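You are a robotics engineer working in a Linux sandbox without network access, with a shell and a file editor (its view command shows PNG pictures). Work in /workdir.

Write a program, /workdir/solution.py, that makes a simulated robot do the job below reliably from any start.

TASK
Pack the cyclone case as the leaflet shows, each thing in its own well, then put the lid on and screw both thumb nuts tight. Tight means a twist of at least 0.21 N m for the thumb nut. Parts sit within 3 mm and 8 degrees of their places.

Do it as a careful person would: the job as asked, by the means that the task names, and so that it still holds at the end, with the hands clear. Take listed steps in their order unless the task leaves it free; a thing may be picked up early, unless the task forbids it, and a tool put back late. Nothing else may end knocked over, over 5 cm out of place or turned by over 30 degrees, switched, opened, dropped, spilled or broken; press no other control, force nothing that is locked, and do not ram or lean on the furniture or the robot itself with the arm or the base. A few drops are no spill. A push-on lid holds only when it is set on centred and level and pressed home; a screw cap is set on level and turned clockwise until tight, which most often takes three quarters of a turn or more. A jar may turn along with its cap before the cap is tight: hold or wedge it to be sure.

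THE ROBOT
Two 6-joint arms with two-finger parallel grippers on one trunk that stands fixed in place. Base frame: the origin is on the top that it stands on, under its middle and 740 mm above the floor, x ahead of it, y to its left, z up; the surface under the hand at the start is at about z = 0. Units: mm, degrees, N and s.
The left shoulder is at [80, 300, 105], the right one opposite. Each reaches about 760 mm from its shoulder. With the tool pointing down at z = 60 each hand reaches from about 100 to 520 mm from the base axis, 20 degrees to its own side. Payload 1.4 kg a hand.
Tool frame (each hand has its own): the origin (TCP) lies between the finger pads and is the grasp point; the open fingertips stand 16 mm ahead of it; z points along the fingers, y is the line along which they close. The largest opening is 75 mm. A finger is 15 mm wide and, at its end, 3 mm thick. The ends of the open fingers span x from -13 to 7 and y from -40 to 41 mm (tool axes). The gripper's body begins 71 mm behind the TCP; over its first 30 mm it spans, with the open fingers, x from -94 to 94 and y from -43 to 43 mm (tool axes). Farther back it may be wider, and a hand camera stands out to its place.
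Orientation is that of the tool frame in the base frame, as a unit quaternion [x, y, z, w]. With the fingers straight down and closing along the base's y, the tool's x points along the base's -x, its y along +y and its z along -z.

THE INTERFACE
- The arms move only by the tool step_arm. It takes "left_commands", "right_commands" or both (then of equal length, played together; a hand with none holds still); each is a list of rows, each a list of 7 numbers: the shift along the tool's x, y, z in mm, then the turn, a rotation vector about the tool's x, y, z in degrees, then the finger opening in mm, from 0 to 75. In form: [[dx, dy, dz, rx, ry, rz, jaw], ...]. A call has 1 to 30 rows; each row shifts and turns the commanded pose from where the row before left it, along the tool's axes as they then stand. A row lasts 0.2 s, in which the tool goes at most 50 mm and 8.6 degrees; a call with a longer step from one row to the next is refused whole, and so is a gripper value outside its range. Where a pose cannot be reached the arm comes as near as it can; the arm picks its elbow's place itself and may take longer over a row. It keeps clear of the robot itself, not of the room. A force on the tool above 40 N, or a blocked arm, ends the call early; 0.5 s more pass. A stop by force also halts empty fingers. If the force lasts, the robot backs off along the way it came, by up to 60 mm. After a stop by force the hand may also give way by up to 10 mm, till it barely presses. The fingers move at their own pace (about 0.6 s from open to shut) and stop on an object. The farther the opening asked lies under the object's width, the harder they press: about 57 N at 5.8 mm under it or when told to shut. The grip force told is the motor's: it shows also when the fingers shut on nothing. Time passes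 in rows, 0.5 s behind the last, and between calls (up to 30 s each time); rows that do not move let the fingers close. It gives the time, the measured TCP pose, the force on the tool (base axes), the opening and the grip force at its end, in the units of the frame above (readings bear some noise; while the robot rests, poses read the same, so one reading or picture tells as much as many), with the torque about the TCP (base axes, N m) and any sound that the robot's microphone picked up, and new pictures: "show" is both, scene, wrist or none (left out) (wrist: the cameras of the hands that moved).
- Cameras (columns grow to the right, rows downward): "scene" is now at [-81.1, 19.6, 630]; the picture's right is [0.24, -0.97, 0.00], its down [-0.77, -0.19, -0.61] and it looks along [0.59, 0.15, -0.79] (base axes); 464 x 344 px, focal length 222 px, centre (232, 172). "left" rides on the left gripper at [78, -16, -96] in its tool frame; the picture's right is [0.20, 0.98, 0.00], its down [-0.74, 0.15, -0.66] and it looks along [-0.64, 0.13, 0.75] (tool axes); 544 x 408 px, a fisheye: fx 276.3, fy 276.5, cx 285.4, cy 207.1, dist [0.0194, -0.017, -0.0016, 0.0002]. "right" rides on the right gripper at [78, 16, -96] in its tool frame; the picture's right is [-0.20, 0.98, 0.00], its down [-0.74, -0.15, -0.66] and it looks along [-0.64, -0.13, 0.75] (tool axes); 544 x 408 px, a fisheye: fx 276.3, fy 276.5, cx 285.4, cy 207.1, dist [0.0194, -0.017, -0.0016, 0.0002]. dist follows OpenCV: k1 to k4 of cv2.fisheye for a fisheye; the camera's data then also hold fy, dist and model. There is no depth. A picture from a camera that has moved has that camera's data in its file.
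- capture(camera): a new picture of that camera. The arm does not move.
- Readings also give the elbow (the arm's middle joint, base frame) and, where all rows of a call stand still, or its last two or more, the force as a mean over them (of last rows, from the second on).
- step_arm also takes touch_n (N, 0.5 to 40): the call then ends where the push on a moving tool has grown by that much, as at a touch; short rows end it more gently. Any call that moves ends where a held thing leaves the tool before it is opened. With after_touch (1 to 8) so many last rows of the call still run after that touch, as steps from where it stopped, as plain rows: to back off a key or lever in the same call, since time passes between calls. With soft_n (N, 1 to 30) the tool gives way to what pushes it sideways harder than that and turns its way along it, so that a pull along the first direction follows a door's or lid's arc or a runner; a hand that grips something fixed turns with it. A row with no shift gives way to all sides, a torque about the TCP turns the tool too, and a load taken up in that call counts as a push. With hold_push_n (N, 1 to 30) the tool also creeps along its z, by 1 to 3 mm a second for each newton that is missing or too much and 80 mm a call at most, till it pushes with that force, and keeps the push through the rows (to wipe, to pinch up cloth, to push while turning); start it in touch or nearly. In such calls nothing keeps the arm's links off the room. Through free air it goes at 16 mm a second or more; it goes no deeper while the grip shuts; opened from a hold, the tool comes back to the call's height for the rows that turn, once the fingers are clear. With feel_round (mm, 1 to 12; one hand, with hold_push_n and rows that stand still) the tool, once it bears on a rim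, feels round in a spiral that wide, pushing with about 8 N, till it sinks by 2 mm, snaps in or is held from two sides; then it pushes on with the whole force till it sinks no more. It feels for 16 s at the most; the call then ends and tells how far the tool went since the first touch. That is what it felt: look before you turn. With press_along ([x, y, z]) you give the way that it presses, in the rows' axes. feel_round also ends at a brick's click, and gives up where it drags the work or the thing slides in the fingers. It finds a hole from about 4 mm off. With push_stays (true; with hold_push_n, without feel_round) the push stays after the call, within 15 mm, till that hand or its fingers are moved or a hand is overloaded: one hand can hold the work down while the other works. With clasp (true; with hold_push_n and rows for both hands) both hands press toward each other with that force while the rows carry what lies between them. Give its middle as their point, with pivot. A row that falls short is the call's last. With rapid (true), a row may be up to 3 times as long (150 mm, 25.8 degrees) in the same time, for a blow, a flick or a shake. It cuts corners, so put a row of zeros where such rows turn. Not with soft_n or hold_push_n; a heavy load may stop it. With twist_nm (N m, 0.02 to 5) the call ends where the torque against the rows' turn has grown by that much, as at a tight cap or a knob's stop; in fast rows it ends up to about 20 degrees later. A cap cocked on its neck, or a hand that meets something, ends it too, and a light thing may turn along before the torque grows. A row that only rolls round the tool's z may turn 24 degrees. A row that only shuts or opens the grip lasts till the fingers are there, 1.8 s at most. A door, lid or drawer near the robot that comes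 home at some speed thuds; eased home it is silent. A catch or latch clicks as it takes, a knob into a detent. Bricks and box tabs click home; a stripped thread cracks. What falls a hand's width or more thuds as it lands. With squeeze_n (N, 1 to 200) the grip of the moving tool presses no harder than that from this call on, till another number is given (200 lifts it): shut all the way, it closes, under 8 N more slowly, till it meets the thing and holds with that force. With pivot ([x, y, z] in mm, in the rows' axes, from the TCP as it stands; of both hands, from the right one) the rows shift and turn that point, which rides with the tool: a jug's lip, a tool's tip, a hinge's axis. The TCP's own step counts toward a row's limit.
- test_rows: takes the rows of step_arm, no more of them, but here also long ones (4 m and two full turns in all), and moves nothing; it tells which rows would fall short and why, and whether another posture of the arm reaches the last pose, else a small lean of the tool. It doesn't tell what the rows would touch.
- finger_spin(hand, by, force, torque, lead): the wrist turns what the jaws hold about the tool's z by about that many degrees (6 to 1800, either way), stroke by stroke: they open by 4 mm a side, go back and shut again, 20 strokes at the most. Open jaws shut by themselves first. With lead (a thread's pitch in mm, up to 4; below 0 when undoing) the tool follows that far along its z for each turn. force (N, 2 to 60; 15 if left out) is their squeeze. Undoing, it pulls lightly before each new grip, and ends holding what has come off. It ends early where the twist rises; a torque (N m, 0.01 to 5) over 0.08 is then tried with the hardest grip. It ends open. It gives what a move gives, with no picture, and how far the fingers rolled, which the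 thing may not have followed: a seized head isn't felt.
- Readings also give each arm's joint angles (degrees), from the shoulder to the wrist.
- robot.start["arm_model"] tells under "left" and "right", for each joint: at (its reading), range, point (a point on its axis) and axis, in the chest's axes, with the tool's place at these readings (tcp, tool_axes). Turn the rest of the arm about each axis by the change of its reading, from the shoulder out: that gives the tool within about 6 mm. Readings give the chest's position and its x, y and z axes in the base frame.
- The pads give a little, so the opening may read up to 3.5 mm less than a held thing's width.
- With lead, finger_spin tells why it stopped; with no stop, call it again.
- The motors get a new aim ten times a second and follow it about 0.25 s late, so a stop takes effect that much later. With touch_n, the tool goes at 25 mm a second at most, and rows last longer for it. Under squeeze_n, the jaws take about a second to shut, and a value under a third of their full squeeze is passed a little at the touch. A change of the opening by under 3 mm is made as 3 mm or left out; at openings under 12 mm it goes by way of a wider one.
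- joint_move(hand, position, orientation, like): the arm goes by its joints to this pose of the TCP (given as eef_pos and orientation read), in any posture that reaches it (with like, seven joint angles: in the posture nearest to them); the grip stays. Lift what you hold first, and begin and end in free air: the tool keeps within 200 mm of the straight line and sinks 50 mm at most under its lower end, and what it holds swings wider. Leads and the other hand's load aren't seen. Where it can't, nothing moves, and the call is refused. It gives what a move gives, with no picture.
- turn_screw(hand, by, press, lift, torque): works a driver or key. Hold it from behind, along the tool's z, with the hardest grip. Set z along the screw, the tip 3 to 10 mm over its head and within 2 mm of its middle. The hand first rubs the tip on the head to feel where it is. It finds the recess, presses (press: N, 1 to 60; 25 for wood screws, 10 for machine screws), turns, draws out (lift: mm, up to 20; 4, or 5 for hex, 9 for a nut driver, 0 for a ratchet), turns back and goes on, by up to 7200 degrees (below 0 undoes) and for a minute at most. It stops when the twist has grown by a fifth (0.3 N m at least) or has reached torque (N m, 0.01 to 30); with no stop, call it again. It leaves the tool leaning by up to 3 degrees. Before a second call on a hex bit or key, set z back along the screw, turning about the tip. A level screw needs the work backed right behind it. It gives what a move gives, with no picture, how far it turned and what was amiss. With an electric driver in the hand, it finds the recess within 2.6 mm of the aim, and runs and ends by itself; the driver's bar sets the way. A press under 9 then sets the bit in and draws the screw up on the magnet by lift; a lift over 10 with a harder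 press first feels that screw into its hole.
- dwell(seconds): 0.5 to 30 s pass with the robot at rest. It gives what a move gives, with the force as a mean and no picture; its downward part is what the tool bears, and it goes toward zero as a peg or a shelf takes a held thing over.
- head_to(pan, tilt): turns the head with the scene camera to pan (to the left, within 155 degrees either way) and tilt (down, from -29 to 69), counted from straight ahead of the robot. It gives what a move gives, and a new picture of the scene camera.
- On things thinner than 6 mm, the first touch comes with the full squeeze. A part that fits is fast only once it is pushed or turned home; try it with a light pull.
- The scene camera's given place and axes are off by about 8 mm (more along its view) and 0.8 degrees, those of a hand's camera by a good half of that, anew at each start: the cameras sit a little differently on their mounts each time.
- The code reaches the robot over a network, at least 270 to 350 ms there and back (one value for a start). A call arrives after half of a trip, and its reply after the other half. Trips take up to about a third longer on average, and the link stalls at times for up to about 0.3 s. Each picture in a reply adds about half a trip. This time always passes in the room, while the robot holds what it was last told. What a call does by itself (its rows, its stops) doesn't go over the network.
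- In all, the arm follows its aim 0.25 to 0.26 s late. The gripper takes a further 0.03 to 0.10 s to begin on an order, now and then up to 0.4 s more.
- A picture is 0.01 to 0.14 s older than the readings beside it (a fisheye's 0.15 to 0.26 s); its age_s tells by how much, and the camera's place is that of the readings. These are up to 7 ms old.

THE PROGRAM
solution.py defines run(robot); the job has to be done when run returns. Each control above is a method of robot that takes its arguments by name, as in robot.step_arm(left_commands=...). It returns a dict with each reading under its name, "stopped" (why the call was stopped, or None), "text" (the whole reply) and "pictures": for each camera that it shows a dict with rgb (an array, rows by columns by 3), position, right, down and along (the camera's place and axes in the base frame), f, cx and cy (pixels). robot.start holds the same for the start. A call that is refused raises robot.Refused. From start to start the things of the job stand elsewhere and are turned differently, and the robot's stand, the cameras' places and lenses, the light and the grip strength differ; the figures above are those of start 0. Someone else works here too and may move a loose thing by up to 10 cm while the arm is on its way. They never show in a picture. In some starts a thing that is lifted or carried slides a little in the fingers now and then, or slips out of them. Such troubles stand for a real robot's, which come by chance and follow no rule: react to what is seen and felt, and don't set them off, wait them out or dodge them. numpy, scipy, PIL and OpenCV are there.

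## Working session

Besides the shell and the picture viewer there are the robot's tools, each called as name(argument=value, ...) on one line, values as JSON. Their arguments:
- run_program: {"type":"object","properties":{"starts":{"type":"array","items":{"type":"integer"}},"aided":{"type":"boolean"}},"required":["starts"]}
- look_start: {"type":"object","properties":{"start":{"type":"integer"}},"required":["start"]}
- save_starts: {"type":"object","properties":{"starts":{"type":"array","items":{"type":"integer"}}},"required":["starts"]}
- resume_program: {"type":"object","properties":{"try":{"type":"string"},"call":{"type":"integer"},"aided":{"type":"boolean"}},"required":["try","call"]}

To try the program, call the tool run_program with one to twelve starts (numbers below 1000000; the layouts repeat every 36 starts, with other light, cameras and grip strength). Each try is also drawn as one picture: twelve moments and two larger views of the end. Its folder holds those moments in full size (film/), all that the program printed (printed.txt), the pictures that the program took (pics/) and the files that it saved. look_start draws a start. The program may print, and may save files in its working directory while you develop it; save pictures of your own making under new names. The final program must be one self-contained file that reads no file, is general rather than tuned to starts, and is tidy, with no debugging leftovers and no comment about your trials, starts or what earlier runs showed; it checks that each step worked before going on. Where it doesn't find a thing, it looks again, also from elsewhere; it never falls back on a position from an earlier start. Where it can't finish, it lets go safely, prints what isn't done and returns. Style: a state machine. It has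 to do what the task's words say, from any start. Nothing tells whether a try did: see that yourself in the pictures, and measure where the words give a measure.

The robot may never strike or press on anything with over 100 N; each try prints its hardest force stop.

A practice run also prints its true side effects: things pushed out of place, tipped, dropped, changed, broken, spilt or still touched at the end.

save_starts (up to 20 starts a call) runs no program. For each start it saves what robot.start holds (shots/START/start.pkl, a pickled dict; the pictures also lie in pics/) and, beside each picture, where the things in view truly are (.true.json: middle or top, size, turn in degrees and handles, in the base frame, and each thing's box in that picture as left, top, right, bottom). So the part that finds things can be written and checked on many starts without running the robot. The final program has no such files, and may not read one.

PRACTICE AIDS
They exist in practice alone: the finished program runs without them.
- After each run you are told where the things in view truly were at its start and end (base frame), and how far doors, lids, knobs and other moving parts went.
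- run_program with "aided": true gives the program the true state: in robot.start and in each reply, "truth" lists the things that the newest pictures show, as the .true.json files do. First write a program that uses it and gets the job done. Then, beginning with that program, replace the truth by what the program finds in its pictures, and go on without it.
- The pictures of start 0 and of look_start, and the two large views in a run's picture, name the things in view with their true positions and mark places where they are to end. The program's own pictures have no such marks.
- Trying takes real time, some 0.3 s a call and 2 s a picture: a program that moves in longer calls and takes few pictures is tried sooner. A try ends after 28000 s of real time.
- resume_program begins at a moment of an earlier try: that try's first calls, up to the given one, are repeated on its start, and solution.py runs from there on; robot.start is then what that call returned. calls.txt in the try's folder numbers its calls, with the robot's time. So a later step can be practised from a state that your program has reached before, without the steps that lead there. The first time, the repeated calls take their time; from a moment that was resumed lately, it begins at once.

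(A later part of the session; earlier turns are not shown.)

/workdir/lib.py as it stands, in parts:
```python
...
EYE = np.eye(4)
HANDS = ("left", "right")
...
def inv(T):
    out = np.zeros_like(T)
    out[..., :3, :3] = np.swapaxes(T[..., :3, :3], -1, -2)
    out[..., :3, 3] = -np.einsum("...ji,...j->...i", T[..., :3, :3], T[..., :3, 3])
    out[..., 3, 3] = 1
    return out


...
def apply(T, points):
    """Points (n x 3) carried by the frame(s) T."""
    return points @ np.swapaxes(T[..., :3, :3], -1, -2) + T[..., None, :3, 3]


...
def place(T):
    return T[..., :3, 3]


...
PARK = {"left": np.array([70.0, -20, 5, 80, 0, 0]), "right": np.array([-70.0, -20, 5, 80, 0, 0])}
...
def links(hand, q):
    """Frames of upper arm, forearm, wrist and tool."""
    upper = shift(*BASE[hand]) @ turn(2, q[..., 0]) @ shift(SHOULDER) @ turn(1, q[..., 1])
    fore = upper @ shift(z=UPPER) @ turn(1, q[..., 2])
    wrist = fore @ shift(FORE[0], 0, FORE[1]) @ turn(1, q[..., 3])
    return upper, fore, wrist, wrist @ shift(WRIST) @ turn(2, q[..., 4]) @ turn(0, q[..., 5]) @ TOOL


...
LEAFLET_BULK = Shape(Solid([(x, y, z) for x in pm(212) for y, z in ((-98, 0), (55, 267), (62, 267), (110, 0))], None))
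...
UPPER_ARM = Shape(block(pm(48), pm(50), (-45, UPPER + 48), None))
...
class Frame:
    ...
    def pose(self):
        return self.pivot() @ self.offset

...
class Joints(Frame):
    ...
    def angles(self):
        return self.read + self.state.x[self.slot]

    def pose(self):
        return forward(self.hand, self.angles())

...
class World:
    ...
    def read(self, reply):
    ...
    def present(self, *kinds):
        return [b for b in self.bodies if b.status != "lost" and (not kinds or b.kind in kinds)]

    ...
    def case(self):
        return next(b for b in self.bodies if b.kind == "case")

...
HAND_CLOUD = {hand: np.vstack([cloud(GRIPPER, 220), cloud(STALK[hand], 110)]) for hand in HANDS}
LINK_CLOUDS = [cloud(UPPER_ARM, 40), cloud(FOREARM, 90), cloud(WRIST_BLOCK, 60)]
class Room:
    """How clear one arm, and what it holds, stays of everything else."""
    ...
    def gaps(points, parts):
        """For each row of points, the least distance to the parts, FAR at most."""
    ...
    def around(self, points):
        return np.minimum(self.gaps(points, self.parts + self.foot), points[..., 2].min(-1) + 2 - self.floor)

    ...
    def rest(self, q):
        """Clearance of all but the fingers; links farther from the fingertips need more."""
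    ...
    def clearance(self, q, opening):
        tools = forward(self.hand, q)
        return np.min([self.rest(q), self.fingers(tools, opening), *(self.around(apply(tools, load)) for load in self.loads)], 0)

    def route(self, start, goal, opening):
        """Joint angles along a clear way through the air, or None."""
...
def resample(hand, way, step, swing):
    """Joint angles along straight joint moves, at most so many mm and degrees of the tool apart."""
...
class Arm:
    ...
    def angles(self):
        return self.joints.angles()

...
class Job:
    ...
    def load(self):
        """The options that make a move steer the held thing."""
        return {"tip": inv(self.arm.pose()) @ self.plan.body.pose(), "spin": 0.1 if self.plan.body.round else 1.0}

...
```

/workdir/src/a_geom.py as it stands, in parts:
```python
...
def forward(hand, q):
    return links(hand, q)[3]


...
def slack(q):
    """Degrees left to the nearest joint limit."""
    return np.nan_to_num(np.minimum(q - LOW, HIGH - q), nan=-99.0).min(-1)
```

run_program(starts=[18,21,24,25,26,27,28,29,30,31,32,33], aided=true)

```text
start 18: the program ran to its end; ended at 1833 s after 799 calls; force stops 0; side effects: none; picture: runs/031_start18/film.png
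truly, at the start (base frame, mm): cyclone case middle [403.0, 120.0, 51.0], turned -135.0 degrees; large battery middle [314.0, -136.0, 31.0], turned 80.0 degrees; large battery middle [223.0, 4.0, 31.0], turned -135.0 degrees; large battery middle [265.0, 18.0, 31.0], turned -135.0 degrees; large battery middle [221.0, -118.0, 31.0], turned -39.0 degrees; tablet tube middle [744.0, 275.0, 33.0], turned -92.0 degrees; antiseptic flask middle [552.0, 76.0, 33.0], turned -88.0 degrees; pocket radio middle [151.0, -3.0, 31.0], turned -65.0 degrees; pocket torch middle [163.0, 84.0, 15.0], turned -53.0 degrees; flat sardine tin middle [602.0, 208.0, 30.0], turned -76.0 degrees; flat sardine tin middle [265.0, -39.0, 30.0], turned -135.0 degrees; storm candle middle [716.0, 208.0, 29.0], turned 15.0 degrees; storm candle middle [231.0, 149.0, 29.0], turned -33.0 degrees; storm candle middle [358.0, 289.0, 29.0], turned 162.0 degrees; storm matchbox middle [122.0, -155.0, 27.0], turned 64.0 degrees; bandage roll middle [345.0, -77.0, 27.0], turned 51.0 degrees
truly, at the end (base frame, mm): cyclone case middle [403.0, 120.0, 51.0], turned -135.0 degrees; orange lid middle [404.0, 121.0, 77.0], turned -135.0 degrees; thumb nut middle [317.0, 34.0, 99.0], turned 144.0 degrees; thumb nut middle [489.0, 206.0, 99.0], turned 16.0 degrees
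The case is packed and closed.
packed 18 tight dict_values([np.int64(2280), np.int64(2240)]) setbacks 4 calls 799

start 21: the program ran to its end; ended at 1549 s after 623 calls; force stops 0; side effects: none; picture: runs/031_start21/film.png
truly, at the start (base frame, mm): cyclone case middle [350.0, 220.0, 51.0], turned -90.0 degrees; large battery middle [200.0, 102.0, 31.0], turned 106.0 degrees; large battery middle [309.0, -40.0, 31.0], turned -96.0 degrees; large battery middle [369.0, 35.0, 31.0], turned -83.0 degrees; large battery middle [355.0, -208.0, 31.0], turned 13.0 degrees; tablet tube middle [484.0, 80.0, 33.0], turned 101.0 degrees; antiseptic flask middle [366.0, 415.0, 33.0], turned 7.0 degrees; pocket radio middle [204.0, -21.0, 31.0], turned 14.0 degrees; pocket torch middle [228.0, 43.0, 15.0], turned 2.0 degrees; flat sardine tin middle [457.0, 504.0, 30.0], turned 60.0 degrees; flat sardine tin middle [465.0, -78.0, 30.0], turned -154.0 degrees; storm candle middle [297.0, 413.0, 29.0], turned -97.0 degrees; storm candle middle [210.0, 403.0, 29.0], turned -90.0 degrees; storm candle middle [193.0, 314.0, 29.0], turned 117.0 degrees; storm matchbox middle [428.0, -198.0, 27.0], turned -17.0 degrees; bandage roll middle [425.0, 50.0, 27.0], turned 90.0 degrees
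truly, at the end (base frame, mm): cyclone case middle [350.0, 220.0, 51.0], turned -90.0 degrees; orange lid middle [349.0, 220.0, 76.0], turned -90.0 degrees; thumb nut middle [349.0, 98.0, 99.0], turned 43.0 degrees; thumb nut middle [350.0, 342.0, 99.0], turned 35.0 degrees
The case is packed and closed.
packed 18 tight dict_values([np.int64(2280), np.int64(2280)]) setbacks 2 calls 623

start 24: the program ran to its end; ended at 1573 s after 679 calls; force stops 0; side effects: none; picture: runs/031_start24/film.png
truly, at the start (base frame, mm): cyclone case middle [403.0, 120.0, 51.0], turned -135.0 degrees; large battery middle [81.0, -107.0, 31.0], turned -159.0 degrees; large battery middle [223.0, 4.0, 31.0], turned -135.0 degrees; large battery middle [265.0, 18.0, 31.0], turned -135.0 degrees; large battery middle [219.0, -109.0, 31.0], turned -45.0 degrees; tablet tube middle [628.0, 167.0, 33.0], turned -11.0 degrees; antiseptic flask middle [544.0, 65.0, 33.0], turned 113.0 degrees; pocket radio middle [132.0, 74.0, 31.0], turned -51.0 degrees; pocket torch middle [202.0, 81.0, 15.0], turned -45.0 degrees; flat sardine tin middle [613.0, 232.0, 30.0], turned -140.0 degrees; flat sardine tin middle [271.0, -43.0, 30.0], turned -140.0 degrees; storm candle middle [675.0, 203.0, 29.0], turned 27.0 degrees; storm candle middle [482.0, 7.0, 29.0], turned -145.0 degrees; storm candle middle [399.0, 315.0, 29.0], turned -150.0 degrees; storm matchbox middle [235.0, 169.0, 27.0], turned 96.0 degrees; bandage roll middle [312.0, -81.0, 27.0], turned 39.0 degrees
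truly, at the end (base frame, mm): cyclone case middle [403.0, 120.0, 51.0], turned -135.0 degrees; orange lid middle [404.0, 120.0, 77.0], turned -135.0 degrees; thumb nut middle [317.0, 34.0, 99.0], turned 25.0 degrees; thumb nut middle [489.0, 207.0, 99.0], turned -177.0 degrees
The case is packed and closed.
packed 18 tight dict_values([np.int64(2280), np.int64(2340)]) setbacks 0 calls 679

start 25: the program ran to its end; ended at 1799 s after 746 calls; force stops 0; side effects: none; picture: runs/031_start25/film.png
truly, at the start (base frame, mm): cyclone case middle [368.0, 85.0, 51.0], turned -135.0 degrees; large battery middle [228.0, -138.0, 31.0], turned 135.0 degrees; large battery middle [228.0, -223.0, 31.0], turned -127.0 degrees; large battery middle [55.0, -154.0, 31.0], turned 72.0 degrees; large battery middle [172.0, -176.0, 31.0], turned -129.0 degrees; tablet tube middle [511.0, 180.0, 33.0], turned -42.0 degrees; antiseptic flask middle [452.0, 251.0, 33.0], turned -32.0 degrees; pocket radio middle [213.0, 133.0, 31.0], turned -137.0 degrees; pocket torch middle [182.0, 17.0, 15.0], turned -48.0 degrees; flat sardine tin middle [606.0, 214.0, 30.0], turned -130.0 degrees; flat sardine tin middle [230.0, -74.0, 30.0], turned -135.0 degrees; storm candle middle [539.0, 56.0, 29.0], turned 142.0 degrees; storm candle middle [323.0, 237.0, 29.0], turned -170.0 degrees; storm candle middle [660.0, 189.0, 29.0], turned -158.0 degrees; storm matchbox middle [129.0, -80.0, 27.0], turned -83.0 degrees; bandage roll middle [284.0, -93.0, 27.0], turned 48.0 degrees
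truly, at the end (base frame, mm): cyclone case middle [367.0, 85.0, 51.0], turned -135.0 degrees; orange lid middle [368.0, 86.0, 77.0], turned -135.0 degrees; thumb nut middle [453.0, 171.0, 99.0], turned 135.0 degrees; thumb nut middle [281.0, -1.0, 99.0], turned -130.0 degrees
The case is packed and closed.
packed 18 tight dict_values([np.int64(2280), np.int64(2210)]) setbacks 7 calls 746

start 26: the program ran to its end; ended at 1715 s after 765 calls; force stops 0; side effects: none; picture: runs/031_start26/film.png
truly, at the start (base frame, mm): cyclone case middle [403.0, 120.0, 51.0], turned -135.0 degrees; large battery middle [279.0, -81.0, 31.0], turned 135.0 degrees; large battery middle [220.0, -14.0, 31.0], turned -134.0 degrees; large battery middle [206.0, 146.0, 31.0], turned 143.0 degrees; large battery middle [150.0, -218.0, 31.0], turned -78.0 degrees; tablet tube middle [573.0, 96.0, 33.0], turned -33.0 degrees; antiseptic flask middle [553.0, 266.0, 33.0], turned -48.0 degrees; pocket radio middle [141.0, 51.0, 31.0], turned -45.0 degrees; pocket torch middle [183.0, 97.0, 15.0], turned -47.0 degrees; flat sardine tin middle [631.0, 197.0, 30.0], turned -134.0 degrees; flat sardine tin middle [265.0, -39.0, 30.0], turned -135.0 degrees; storm candle middle [712.0, 289.0, 29.0], turned -170.0 degrees; storm candle middle [389.0, 317.0, 29.0], turned -144.0 degrees; storm candle middle [457.0, 312.0, 29.0], turned -120.0 degrees; storm matchbox middle [383.0, -101.0, 27.0], turned 50.0 degrees; bandage roll middle [339.0, -65.0, 27.0], turned -156.0 degrees
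truly, at the end (base frame, mm): cyclone case middle [403.0, 120.0, 51.0], turned -135.0 degrees; orange lid middle [403.0, 119.0, 77.0], turned -135.0 degrees; thumb nut middle [489.0, 207.0, 99.0], turned 101.0 degrees; thumb nut middle [317.0, 34.0, 99.0], turned -147.0 degrees
The case is packed and closed.
packed 18 tight dict_values([np.int64(2280), np.int64(2240)]) setbacks 3 calls 765

start 27: the program ran to its end; ended at 1455 s after 624 calls; force stops 0; side effects: none; picture: runs/031_start27/film.png
truly, at the start (base frame, mm): cyclone case middle [403.0, 120.0, 51.0], turned -135.0 degrees; large battery middle [279.0, -81.0, 31.0], turned 135.0 degrees; large battery middle [463.0, -11.0, 31.0], turned 146.0 degrees; large battery middle [257.0, 18.0, 31.0], turned -140.0 degrees; large battery middle [245.0, -173.0, 31.0], turned 126.0 degrees; tablet tube middle [538.0, 215.0, 33.0], turned -45.0 degrees; antiseptic flask middle [648.0, 184.0, 33.0], turned 163.0 degrees; pocket radio middle [159.0, -24.0, 31.0], turned -51.0 degrees; pocket torch middle [156.0, 89.0, 15.0], turned -50.0 degrees; flat sardine tin middle [606.0, 213.0, 30.0], turned -134.0 degrees; flat sardine tin middle [265.0, -39.0, 30.0], turned -135.0 degrees; storm candle middle [686.0, 262.0, 29.0], turned 104.0 degrees; storm candle middle [438.0, 322.0, 29.0], turned -133.0 degrees; storm candle middle [342.0, 275.0, 29.0], turned -36.0 degrees; storm matchbox middle [256.0, 172.0, 27.0], turned -30.0 degrees; bandage roll middle [364.0, -84.0, 27.0], turned 51.0 degrees
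truly, at the end (base frame, mm): cyclone case middle [403.0, 120.0, 51.0], turned -135.0 degrees; orange lid middle [403.0, 120.0, 77.0], turned -135.0 degrees; thumb nut middle [489.0, 206.0, 99.0], turned 64.0 degrees; thumb nut middle [316.0, 34.0, 99.0], turned 25.0 degrees
The case is packed and closed.
packed 18 tight dict_values([np.int64(2280), np.int64(2250)]) setbacks 0 calls 624

start 28: the program ran to its end; ended at 1792 s after 774 calls; force stops 0; side effects: none; picture: runs/031_start28/film.png
truly, at the start (base frame, mm): cyclone case middle [403.0, 120.0, 51.0], turned -135.0 degrees; large battery middle [279.0, -81.0, 31.0], turned 135.0 degrees; large battery middle [209.0, -203.0, 31.0], turned -130.0 degrees; large battery middle [265.0, 18.0, 31.0], turned -135.0 degrees; large battery middle [166.0, -99.0, 31.0], turned -64.0 degrees; tablet tube middle [352.0, 276.0, 33.0], turned 12.0 degrees; antiseptic flask middle [730.0, 184.0, 33.0], turned -104.0 degrees; pocket radio middle [148.0, 22.0, 31.0], turned -31.0 degrees; pocket torch middle [180.0, 92.0, 15.0], turned -43.0 degrees; flat sardine tin middle [649.0, 259.0, 30.0], turned -130.0 degrees; flat sardine tin middle [265.0, -39.0, 30.0], turned -135.0 degrees; storm candle middle [625.0, 151.0, 29.0], turned 102.0 degrees; storm candle middle [449.0, 301.0, 29.0], turned -135.0 degrees; storm candle middle [417.0, 334.0, 29.0], turned -138.0 degrees; storm matchbox middle [230.0, 31.0, 27.0], turned -139.0 degrees; bandage roll middle [336.0, -53.0, 27.0], turned 45.0 degrees
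truly, at the end (base frame, mm): cyclone case middle [403.0, 120.0, 51.0], turned -135.0 degrees; orange lid middle [404.0, 120.0, 76.0], turned -135.0 degrees; thumb nut middle [317.0, 34.0, 99.0], turned -56.0 degrees; thumb nut middle [489.0, 207.0, 99.0], turned 165.0 degrees
The case is packed and closed.
packed 18 tight dict_values([np.int64(2280), np.int64(2240)]) setbacks 4 calls 774

start 29: the program ran to its end; ended at 1580 s after 675 calls; force stops 0; side effects: none; picture: runs/031_start29/film.png
truly, at the start (base frame, mm): cyclone case middle [368.0, 156.0, 51.0], turned -135.0 degrees; large battery middle [271.0, -24.0, 31.0], turned 136.0 degrees; large battery middle [94.0, -46.0, 31.0], turned 61.0 degrees; large battery middle [230.0, 53.0, 31.0], turned -135.0 degrees; large battery middle [196.0, -180.0, 31.0], turned 51.0 degrees; tablet tube middle [488.0, 279.0, 33.0], turned -28.0 degrees; antiseptic flask middle [403.0, 363.0, 33.0], turned -47.0 degrees; pocket radio middle [109.0, 70.0, 31.0], turned -44.0 degrees; pocket torch middle [158.0, 100.0, 15.0], turned -44.0 degrees; flat sardine tin middle [569.0, 251.0, 30.0], turned -135.0 degrees; flat sardine tin middle [230.0, -4.0, 30.0], turned -135.0 degrees; storm candle middle [587.0, 205.0, 29.0], turned -133.0 degrees; storm candle middle [677.0, 231.0, 29.0], turned -105.0 degrees; storm candle middle [307.0, 316.0, 29.0], turned -100.0 degrees; storm matchbox middle [199.0, 186.0, 27.0], turned 44.0 degrees; bandage roll middle [330.0, -71.0, 27.0], turned -25.0 degrees
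truly, at the end (base frame, mm): cyclone case middle [368.0, 156.0, 51.0], turned -135.0 degrees; orange lid middle [368.0, 156.0, 77.0], turned -135.0 degrees; thumb nut middle [454.0, 242.0, 99.0], turned 100.0 degrees; thumb nut middle [281.0, 69.0, 99.0], turned 105.0 degrees
The case is packed and closed.
packed 18 tight dict_values([np.int64(2280), np.int64(2280)]) setbacks 2 calls 675

start 30: the program ran to its end; ended at 1608 s after 668 calls; force stops 0; side effects: none; picture: runs/031_start30/film.png
truly, at the start (base frame, mm): cyclone case middle [350.0, 20.0, 51.0], turned -90.0 degrees; large battery middle [469.0, -360.0, 31.0], turned -140.0 degrees; large battery middle [486.0, -149.0, 31.0], turned 149.0 degrees; large battery middle [325.0, -150.0, 31.0], turned -90.0 degrees; large battery middle [348.0, -345.0, 31.0], turned -57.0 degrees; tablet tube middle [292.0, 225.0, 33.0], turned -152.0 degrees; antiseptic flask middle [206.0, 81.0, 33.0], turned -19.0 degrees; pocket radio middle [241.0, -241.0, 31.0], turned -11.0 degrees; pocket torch middle [223.0, -178.0, 15.0], turned -9.0 degrees; flat sardine tin middle [510.0, 262.0, 30.0], turned -93.0 degrees; flat sardine tin middle [377.0, -217.0, 30.0], turned -92.0 degrees; storm candle middle [497.0, 361.0, 29.0], turned 97.0 degrees; storm candle middle [450.0, 259.0, 29.0], turned 120.0 degrees; storm candle middle [212.0, 185.0, 29.0], turned -6.0 degrees; storm matchbox middle [199.0, -79.0, 27.0], turned -25.0 degrees; bandage roll middle [487.0, -82.0, 27.0], turned 87.0 degrees
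truly, at the end (base frame, mm): cyclone case middle [350.0, 20.0, 51.0], turned -90.0 degrees; orange lid middle [349.0, 19.0, 76.0], turned -90.0 degrees; thumb nut middle [350.0, 142.0, 99.0], turned 32.0 degrees; thumb nut middle [350.0, -102.0, 99.0], turned -103.0 degrees
The case is packed and closed.
packed 18 tight dict_values([np.int64(2280), np.int64(2280)]) setbacks 3 calls 668

start 31: the program ran to its end; ended at 225 s after 60 calls; force stops 0; side effects: none; picture: runs/031_start31/film.png
truly, at the start (base frame, mm): cyclone case middle [368.0, 85.0, 51.0], turned -135.0 degrees; large battery middle [216.0, -210.0, 31.0], turned -35.0 degrees; large battery middle [213.0, 151.0, 31.0], turned -161.0 degrees; large battery middle [230.0, -18.0, 31.0], turned -135.0 degrees; large battery middle [100.0, -145.0, 31.0], turned -59.0 degrees; tablet tube middle [569.0, 105.0, 33.0], turned 143.0 degrees; antiseptic flask middle [535.0, 67.0, 33.0], turned 132.0 degrees; pocket radio middle [117.0, 31.0, 31.0], turned -41.0 degrees; pocket torch middle [166.0, 46.0, 15.0], turned -45.0 degrees; flat sardine tin middle [589.0, 216.0, 30.0], turned -121.0 degrees; flat sardine tin middle [225.0, -85.0, 30.0], turned -135.0 degrees; storm candle middle [453.0, 227.0, 29.0], turned -132.0 degrees; storm candle middle [436.0, -38.0, 29.0], turned -41.0 degrees; storm candle middle [359.0, 290.0, 29.0], turned -94.0 degrees; storm matchbox middle [165.0, -80.0, 27.0], turned -40.0 degrees; bandage roll middle [146.0, -248.0, 27.0], turned 4.0 degrees
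truly, at the end (base frame, mm): cyclone case middle [368.0, 85.0, 51.0], turned -135.0 degrees; large battery middle [216.0, -210.0, 31.0], turned -35.0 degrees; large battery middle [213.0, 151.0, 31.0], turned -161.0 degrees; large battery middle [230.0, -18.0, 31.0], turned -135.0 degrees; large battery middle [100.0, -145.0, 31.0], turned -59.0 degrees; tablet tube middle [569.0, 105.0, 33.0], turned 143.0 degrees; antiseptic flask middle [535.0, 67.0, 33.0], turned 132.0 degrees; pocket radio middle [117.0, 31.0, 31.0], turned -41.0 degrees; pocket torch middle [166.0, 46.0, 15.0], turned -45.0 degrees; flat sardine tin middle [589.0, 216.0, 30.0], turned -121.0 degrees; flat sardine tin middle [225.0, -85.0, 30.0], turned -135.0 degrees; storm candle middle [453.0, 227.0, 29.0], turned -132.0 degrees; storm candle middle [436.0, -38.0, 29.0], turned -41.0 degrees; storm candle middle [359.0, 290.0, 29.0], turned -94.0 degrees; storm matchbox middle [165.0, -80.0, 27.0], turned -40.0 degrees; bandage roll middle [146.0, -248.0, 27.0], turned 4.0 degrees
packed 0 tight dict_values([]) setbacks 27 calls 60

start 32: the program ran to its end; ended at 1666 s after 714 calls; force stops 0; side effects: none; picture: runs/031_start32/film.png
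truly, at the start (base frame, mm): cyclone case middle [350.0, 20.0, 51.0], turned -90.0 degrees; large battery middle [405.0, -210.0, 31.0], turned -180.0 degrees; large battery middle [375.0, -356.0, 31.0], turned 57.0 degrees; large battery middle [325.0, -150.0, 31.0], turned -90.0 degrees; large battery middle [367.0, -279.0, 31.0], turned 13.0 degrees; tablet tube middle [488.0, 13.0, 33.0], turned 142.0 degrees; antiseptic flask middle [432.0, 312.0, 33.0], turned -18.0 degrees; pocket radio middle [201.0, -210.0, 31.0], turned 27.0 degrees; pocket torch middle [195.0, -81.0, 15.0], turned -59.0 degrees; flat sardine tin middle [528.0, 282.0, 30.0], turned 155.0 degrees; flat sardine tin middle [365.0, -190.0, 30.0], turned -90.0 degrees; storm candle middle [211.0, 132.0, 29.0], turned 98.0 degrees; storm candle middle [255.0, 180.0, 29.0], turned -90.0 degrees; storm candle middle [443.0, 209.0, 29.0], turned -150.0 degrees; storm matchbox middle [278.0, -211.0, 27.0], turned -104.0 degrees; bandage roll middle [425.0, -150.0, 27.0], turned 90.0 degrees
truly, at the end (base frame, mm): cyclone case middle [350.0, 20.0, 51.0], turned -90.0 degrees; orange lid middle [350.0, 19.0, 77.0], turned -90.0 degrees; thumb nut middle [350.0, -102.0, 99.0], turned -132.0 degrees; thumb nut middle [350.0, 142.0, 99.0], turned 86.0 degrees
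The case is packed and closed.
packed 18 tight dict_values([np.int64(2470), np.int64(2280)]) setbacks 3 calls 714

start 33: the program ran to its end; ended at 1798 s after 761 calls; force stops 0; side effects: none; picture: runs/031_start33/film.png
truly, at the start (base frame, mm): cyclone case middle [403.0, 120.0, 51.0], turned -135.0 degrees; large battery middle [154.0, -115.0, 31.0], turned -142.0 degrees; large battery middle [193.0, -30.0, 31.0], turned -118.0 degrees; large battery middle [263.0, 17.0, 31.0], turned -139.0 degrees; large battery middle [177.0, -182.0, 31.0], turned -34.0 degrees; tablet tube middle [526.0, 49.0, 33.0], turned 109.0 degrees; antiseptic flask middle [541.0, 255.0, 33.0], turned -48.0 degrees; pocket radio middle [149.0, 56.0, 31.0], turned -31.0 degrees; pocket torch middle [202.0, 81.0, 15.0], turned -45.0 degrees; flat sardine tin middle [636.0, 230.0, 30.0], turned -14.0 degrees; flat sardine tin middle [245.0, -64.0, 30.0], turned -137.0 degrees; storm candle middle [223.0, 141.0, 29.0], turned -28.0 degrees; storm candle middle [429.0, 332.0, 29.0], turned -127.0 degrees; storm candle middle [550.0, 322.0, 29.0], turned -44.0 degrees; storm matchbox middle [351.0, -87.0, 27.0], turned 109.0 degrees; bandage roll middle [585.0, 112.0, 27.0], turned 43.0 degrees
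truly, at the end (base frame, mm): cyclone case middle [403.0, 120.0, 51.0], turned -135.0 degrees; orange lid middle [404.0, 120.0, 77.0], turned -135.0 degrees; thumb nut middle [317.0, 34.0, 99.0], turned 42.0 degrees; thumb nut middle [489.0, 207.0, 99.0], turned 57.0 degrees
The case is packed and closed.
packed 18 tight dict_values([np.int64(2280), np.int64(2340)]) setbacks 2 calls 761
```

```bash
cd /workdir; grep "SETBACK" runs/031_start*/log.txt | grep -v start31 | cut -c10-200; head -50 runs/031_start31/log.txt | cut -c1-200
```

```text
start18/log.txt:[466 951] SETBACK approach Setback("the bandage doesn't show clearly")
start18/log.txt:[503 1035] SETBACK approach Setback("the bandage doesn't show clearly")
start18/log.txt:[660 1466] SETBACK approach Setback("the nut doesn't show clearly")
start18/log.txt:[668 1478] SETBACK approach Setback("the nut doesn't show clearly")
start21/log.txt:[315 687] SETBACK approach Setback("the bandage doesn't show clearly")
start21/log.txt:[353 777] SETBACK approach Setback("the bandage doesn't show clearly")
start25/log.txt:[61 159] SETBACK approach Setback('out of reach')
start25/log.txt:[134 322] SETBACK approach Setback('out of reach')
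start25/log.txt:[147 342] SETBACK approach Setback('out of reach')
start25/log.txt:[400 871] SETBACK approach Setback("the bandage doesn't show clearly")
start25/log.txt:[445 968] SETBACK approach Setback("the bandage doesn't show clearly")
start25/log.txt:[620 1445] SETBACK approach Setback("the nut doesn't show clearly")
start25/log.txt:[628 1458] SETBACK approach Setback("the nut doesn't show clearly")
start26/log.txt:[238 508] SETBACK fit Setback("the radio doesn't go into its seat")
start26/log.txt:[343 702] SETBACK approach Setback("the candle doesn't show clearly")
start26/log.txt:[409 831] SETBACK set_down Setback('out of reach')
start28/log.txt:[171 380] SETBACK lift Setback('stopped in row 4 (right hand): the held thing left the tool; the commanded pose is now the measured one')
start28/log.txt:[442 940] SETBACK approach Setback("the bandage doesn't show clearly")
start28/log.txt:[622 1418] SETBACK approach Setback("the nut doesn't show clearly")
start28/log.txt:[630 1430] SETBACK approach Setback("the nut doesn't show clearly")
start29/log.txt:[546 1206] SETBACK approach Setback("the nut doesn't show clearly")
start29/log.txt:[556 1231] SETBACK approach Setback("the nut doesn't show clearly")
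start30/log.txt:[320 702] SETBACK sink Setback("the candle doesn't go down")
start30/log.txt:[335 736] SETBACK sink Setback("the candle doesn't go down")
start32/log.txt:[256 562] SETBACK fit Setback("the radio doesn't go into its seat")
start32/log.txt:[413 877] SETBACK approach Setback("the bandage doesn't show clearly")
start33/log.txt:[178 406] SETBACK lift Setback('stopped in row 4 (left hand): the held thing left the tool; the commanded pose is now the measured one')
start33/log.txt:[278 612] SETBACK lift Setback('stopped in row 5 (left hand): the held thing left the tool; the commanded pose is now the measured one')
[0 0] find_case > calibrate  cpu 1
[5 13]    look  +candle[438 240 28] +flask[528 82 32] +tube[560 122 33] +battery[201 155 29] +candle[342 299 28]
[10 28]    look  +radio[108 31 32] +battery[214 -208 29] +tin[219 -82 30] +torch[156 48 14] +bandage[144 -248 26] +battery[222 -14 29] +candle[430 -29 28] +matchbox[159 -78 27] +battery[95 -146 29]
[10 28] calibrate > survey  cpu 5
[12 36]    look  +tin[574 229 30] +nut[324 -125 11]
[12 36] survey > survey  cpu 2
[12 36] SETBACK survey Setback('no clear way')
[12 36] survey > recover  cpu 3
[15 44]    look 
[15 44] recover > choose  cpu 2
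[15 44] choose > survey  cpu 0
[17 50]    look  +nut[256 -121 11]
[17 50] survey > survey  cpu 1
[17 50] SETBACK survey Setback('no clear way')
[17 50] survey > recover  cpu 4
[20 58]    look 
[20 58] recover > choose  cpu 1
[20 58] choose > survey  cpu 0
[22 67]    look 
[22 67] survey > survey  cpu 1
[22 67] SETBACK survey Setback('no clear way')
[22 67] survey > recover  cpu 1
[25 73]    look 
[25 73] recover > choose  cpu 1
[25 73] choose > survey  cpu 0
[27 81]    look 
[27 81] survey > survey  cpu 1
[27 81] SETBACK survey Setback('no clear way')
[27 81] survey > recover  cpu 1
[30 86]    look 
[30 86] recover > choose  cpu 1
[30 86] choose > survey  cpu 0
[32 91]    look 
[32 91] survey > survey  cpu 1
[32 91] SETBACK survey Setback('no clear way')
[32 91] survey > recover  cpu 1
[35 96]    look 
[35 96] recover > choose  cpu 1
[35 96] choose > survey  cpu 0
[37 101]    look 
[37 101] survey > survey  cpu 1
[37 101] SETBACK survey Setback('no clear way')
[37 101] survey > recover  cpu 3
[40 108]    look  +lid[499 461 42]
[40 108] recover > choose  cpu 1
[40 108] choose > survey  cpu 0
[40 108] SETBACK survey Setback('no clear way')
[40 108] survey > recover  cpu 1
[43 113]    look 
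[43 113] recover > choose  cpu 1
```

```bash
cd /workdir; grep -n "PARK" src/*.py | cut -c1-170; cat > e.py <<'E'
import sys;sys.argv=['x'];exec(open('rp.py').read())
for c in (12,17,40):
    ck=sorted(glob.glob('runs/031_start31/ck_%04d*'%c))[-1];job=load(ck,None);w=job.world;print(ck,job.arm.hand,w.floor)
    for h in HANDS:
        a=job.arms[h];r=Room(w,h,parked=False);q=np.array([a.angles(),PARK[h]])
        print(h,a.angles(),place(a.pose()),'clear',r.clearance(q,75),'rest',r.rest(q), 'route',r.route(q[0],q[1],75) is not None)
        *fr,tools=links(h,q);hand=apply(tools,HAND_CLOUD[h]);arm=np.concatenate([apply(f,c) for f,c in zip(fr,LINK_CLOUDS)],-2)
        print('   ',r.around(hand),r.gaps(arm,r.parts),r.gaps(np.concatenate([hand,arm],-2),r.other_arm),r.gaps(apply(inv(fr[0]),hand),[(UPPER_ARM,EYE)]))
        p=resample(h,q,22,8);print('   ',r.clearance(p,75).round(0))
E
python e.py
```

```text
src/a_geom.py:107:PARK = {"left": np.array([70.0, -20, 5, 80, 0, 0]), "right": np.array([-70.0, -20, 5, 80, 0, 0])}
src/c_vision.py:479:        upper, fore, wrist, tool = links(hand, PARK[hand] if parked else self.joints[hand].angles())
src/e_job.py:85:        if norm(other.angles() - PARK[other.hand]) > 20:
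src/e_job.py:86:            self.travel(other, PARK[other.hand])
src/e_job.py:528:                self.travel(arm, PARK[arm.hand])
runs/031_start31/ck_0012_recover.pkl right 85.0
left [ 69.52 -20.01   4.3   80.25   0.31   0.11] [133.95 499.85 241.07] clear [22. 22.] rest [22. 22.] route True
    [30. 30.] [30. 30.] [30. 30.] [30. 30.]
    [22. 22.]
right [35.26 15.03 -3.02 83.33 27.95 50.14] [238.28 -41.31 166.46] clear [19.45 21.57] rest [19.45 21.57] route False
    [30. 30.] [27.45 29.57] [30. 30.] [30. 30.]
    [19. 22. 21. 18. 16. 16. 10.  5. -0. -4. -3. -2. -1.  0.  2.  5. 11. 18. 22. 22. 22. 22. 22. 22. 22. 22. 21. 22.]
runs/031_start31/ck_0017_recover.pkl right 85.0
left [ 69.36 -20.07   4.26  80.2    0.3   -0.05] [134.67 499.68 241.53] clear [22. 22.] rest [22. 22.] route True
    [30. 30.] [30. 30.] [30. 30.] [30. 30.]
    [22. 22.]
right [ 24.01  20.91 -12.79  67.05  17.84 102.84] [415.33 -38.66 168.88] clear [22.   20.32] rest [22.   20.32] route False
    [29.14 30.  ] [30.   28.32] [30. 30.] [30. 30.]
    [ 22.  15.   4.  -6. -16. -14. -15.  -9. -12. -18. -24. -23. -13.  -4.  -1.   3.   8.  13.  19.  22.  22.  22.  22.  22.  22.  22.  22.  21.  20.  20.]
runs/031_start31/ck_0040_recover.pkl right 85.0
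left [ 69.3  -20.35   4.28  80.27   0.32  -0.08] [134.51 498.74 242.36] clear [22. 22.] rest [22. 22.] route True
    [30. 30.] [30. 30.] [30. 30.] [30. 30.]
    [22. 22.]
right [ 24.3   27.67 -19.38  82.61  30.62  16.12] [338.66 -67.21 153.77] clear [22.   18.63] rest [22.   18.63] route False
    [30. 30.] [30.   26.63] [30. 30.] [30. 30.]
    [ 22.  10.  -3.  -4. -16. -26. -20. -12.  -8.  -8.  -7.  -7.  -6.  -3.   2.   7.  13.  19.  22.  22.  22.  22.  22.  22.  21.  20.  18.  19.]
```

View /workdir/runs/031_start31/film.png

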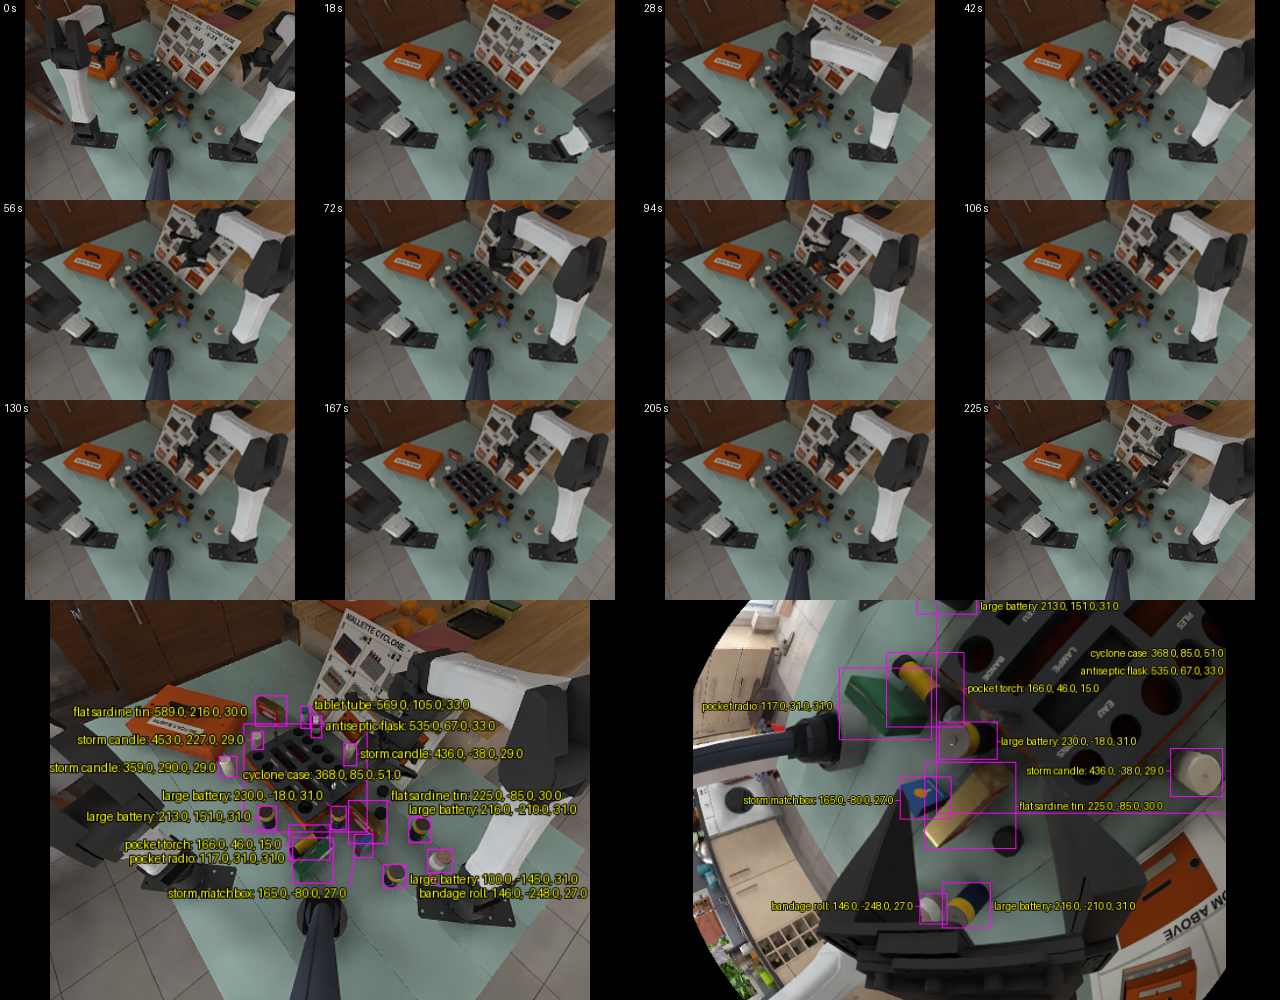

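```bash
cd /workdir; sed -n 95,162p src/a_geom.py; head -30 src/a_geom.py; cat > e.py <<'E'
import sys;sys.argv=['x'];exec(open('rp.py').read())
ck=sorted(glob.glob('runs/031_start31/ck_%04d*'%12))[-1];job=load(ck,None);w=job.world
print(place(inv(w.case.pose())@w.present('leaflet')[0].pose()),apply(w.present('leaflet')[0].pose(),LEAFLET_BULK.corners))
h='right';a=job.arms[h];r=Room(w,h,parked=False);start,goal=a.angles(),PARK[h]
for sh,el in ((20, -35), (0, -15), (-20, 5), (-10, -35), (-35, -5), (-45, 15), (-35, -40)):
    via=np.array([[q[0], sh,el, 80, 0, q[5]] for q in (start, goal)])
    p=resample(h,np.array([start,*via,goal]),22,8);t=time.time();c=r.clearance(p,75);print(sh,el,slack(via).round(),place(forward(h,via[0])).round(),len(p),'%.3f'%(time.time()-t),c.round(0).astype(int))
E
python e.py
```

```text
def place(T):
    return T[..., :3, 3]


# ---------------------------------------------------------------- arm kinematics
# Joints: yaw, shoulder, elbow, wrist pitch, wrist yaw, roll; all zero with the forearm level.

BASE = {"left": np.array([60.0, 300.0, 105.0]), "right": np.array([60.0, -300.0, 105.0])}
SHOULDER, UPPER, FORE, WRIST = 20.0, 264.0, (245.0, 60.0), 74.0
TOOL = turn(1, 90) @ shift(44.0, 0, 166.35)
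LOW = np.array([-108.0, -60.0, -70.0, -88.0, -88.0, -118.0])
HIGH = np.array([108.0, 118.0, 85.0, 88.0, 88.0, 118.0])
PARK = {"left": np.array([70.0, -20, 5, 80, 0, 0]), "right": np.array([-70.0, -20, 5, 80, 0, 0])}


def joints_of(reply, hand):
    q, s = reply[hand + "_joint angles"], 1 if hand == "right" else -1
    return np.array([s * q[0], q[1], q[3] - 90, q[4], s * (90 - q[5]), s * q[6]])


def tool_of(reply, hand):
    T = shift(*reply[hand + "_eef_pos"])
    T[:3, :3] = Rotation.from_quat(reply[hand + "_orientation"]).as_matrix()
    return T


def links(hand, q):
    """Frames of upper arm, forearm, wrist and tool."""
    upper = shift(*BASE[hand]) @ turn(2, q[..., 0]) @ shift(SHOULDER) @ turn(1, q[..., 1])
    fore = upper @ shift(z=UPPER) @ turn(1, q[..., 2])
    wrist = fore @ shift(FORE[0], 0, FORE[1]) @ turn(1, q[..., 3])
    return upper, fore, wrist, wrist @ shift(WRIST) @ turn(2, q[..., 4]) @ turn(0, q[..., 5]) @ TOOL


def forward(hand, q):
    return links(hand, q)[3]


def inverse(hand, T):
    """Joint angles for the tool pose(s) T, elbow up; NaN where the arm is too short."""
    flange = shift(*-BASE[hand]) @ T @ inv(TOOL)
    yaw = heading(place(flange))
    flange = turn(2, -yaw) @ flange
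    side = np.degrees(np.arcsin(np.clip(flange[..., 1, 0], -1, 1)))
    pitch = np.degrees(np.arctan2(-flange[..., 2, 0], flange[..., 0, 0]))
    rest = turn(2, -side) @ turn(1, -pitch) @ flange
    roll = np.degrees(np.arctan2(rest[..., 2, 1], rest[..., 1, 1]))
    out = flange[..., 0, 3] - WRIST * np.cos(np.radians(pitch)) - SHOULDER
    up = flange[..., 2, 3] + WRIST * np.sin(np.radians(pitch))
    fore = np.hypot(*FORE)
    cos = (out ** 2 + up ** 2 - UPPER ** 2 - fore ** 2) / (2 * UPPER * fore)
    bend = np.arccos(np.where(abs(cos) <= 1, cos, np.nan))
    shoulder = np.degrees(np.arctan2(out, up) - np.arctan2(fore * np.sin(bend), UPPER + fore * np.cos(bend)))
    elbow = np.degrees(bend - np.arctan2(*FORE))
    return np.stack([yaw, shoulder, elbow, pitch - shoulder - elbow, side, roll], -1)


def slopes(hand, q, tip=EYE):
    """The pose of a frame that rides on the tool, and its twist for a degree of each joint."""
    poses = forward(hand, q + np.vstack([np.zeros(6), np.eye(6) * 0.01])) @ tip
    return poses[0], untwist(inv(poses[0]) @ poses[1:]).T / 0.01


def slack(q):
    """Degrees left to the nearest joint limit."""
    return np.nan_to_num(np.minimum(q - LOW, HIGH - q), nan=-99.0).min(-1)


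"""Pack the cyclone case as its leaflet shows, put the lid on and tighten both thumb nuts.

Every thing is modelled by a few painted convex solids.  Each picture is compared with
these models, and one Kalman filter keeps the places of the things together with the
errors of the arms and cameras.  A state machine then picks, carries and fits one thing
after the other, and checks each step by sight and by feel.
Units: mm, degrees, N and s.
"""
from collections import Counter, namedtuple
from copy import copy

import cv2
import numpy as np
from scipy.optimize import lsq_linear
from scipy.spatial import ConvexHull
from scipy.spatial.transform import Rotation

# ---------------------------------------------------------------- frames

X, Y, Z = np.eye(3)
EYE = np.eye(4)
HANDS = ("left", "right")


def turn(axis, angle):
    """Frame(s) turned about a coordinate axis (0, 1 or 2)."""
    a = np.radians(angle)
    i, j = (axis + 1) % 3, (axis + 2) % 3
    T = np.zeros(np.shape(a) + (4, 4))
    T[..., axis, axis] = T[..., 3, 3] = 1
[  0.05 269.3    0.04] [[ 626.47  128.53    0.18]
 [ 737.41   23.11  267.16]
 [ 742.49   18.29  267.16]
 [ 777.44  -14.56    0.15]
 [ 334.8  -179.21   -0.14]
 [ 445.73 -284.63  266.84]
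 [ 450.81 -289.45  266.83]
 [ 485.77 -322.3    -0.17]]
20 -35 [8. 8.] [373. -37. 245.] 52 0.005 [ 19  20  20  21  21  22  22  22  22  22  22  22  22  22  22  18   3 -12  -3 -12 -10   2   3   2   2   3   4   6   8  11  14  17  20  22  22  22  22  22  22  22  22  22
  22  22  22  22  21  20  20  20  20  22]
0 -15 [8. 8.] [299. -89. 261.] 39 0.004 [19 18 16 14 13 11 11 11  9  8  8  8  3  0  0  0  0  0  0  0  0  5 11 16 22 22 22 22 22 22 22 22 22 22 20 20 20 20 22]
-20 5 [8. 8.] [ 226. -141.  245.] 27 0.003 [19 15 12 12  8 12 17 17 17 17 17 17 17 17 19 19 19 19 21 22 22 22 22 22 22 21 22]
-10 -35 [8. 8.] [ 274. -108.  420.] 47 0.004 [19 18 16 15 13 12 11 10 11 11 10  9  8  8  8  8  8  8  8  8  9  9  9  9  9  9  9 14 21 22 22 22 22 22 22 22 22 21 20 20 20 20 20 21 21 21 22]
-35 -5 [8. 8.] [ 190. -166.  349.] 33 0.003 [19 16 13 10 10  8 12 16 21 22 22 22 22 22 22 22 22 22 22 22 22 22 22 22 22 22 22 22 22 22 22 22 22]
-45 15 [8. 8.] [ 162. -187.  264.] 27 0.003 [19 15 12 11  8 14 21 22 22 22 22 22 22 22 22 22 22 21 19 20 22 22 15 22 22 22 22]
-35 -40 [8. 8.] [ 131. -208.  524.] 49 0.004 [19 17 15 13 12 10 12 10  9  8 10 13 15 17 19 21 22 22 22 22 22 22 22 22 22 22 22 22 22 22 22 22 22 22 22 22 22 22 22 22 22 22 22 22 22 22 22 22 22]
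```

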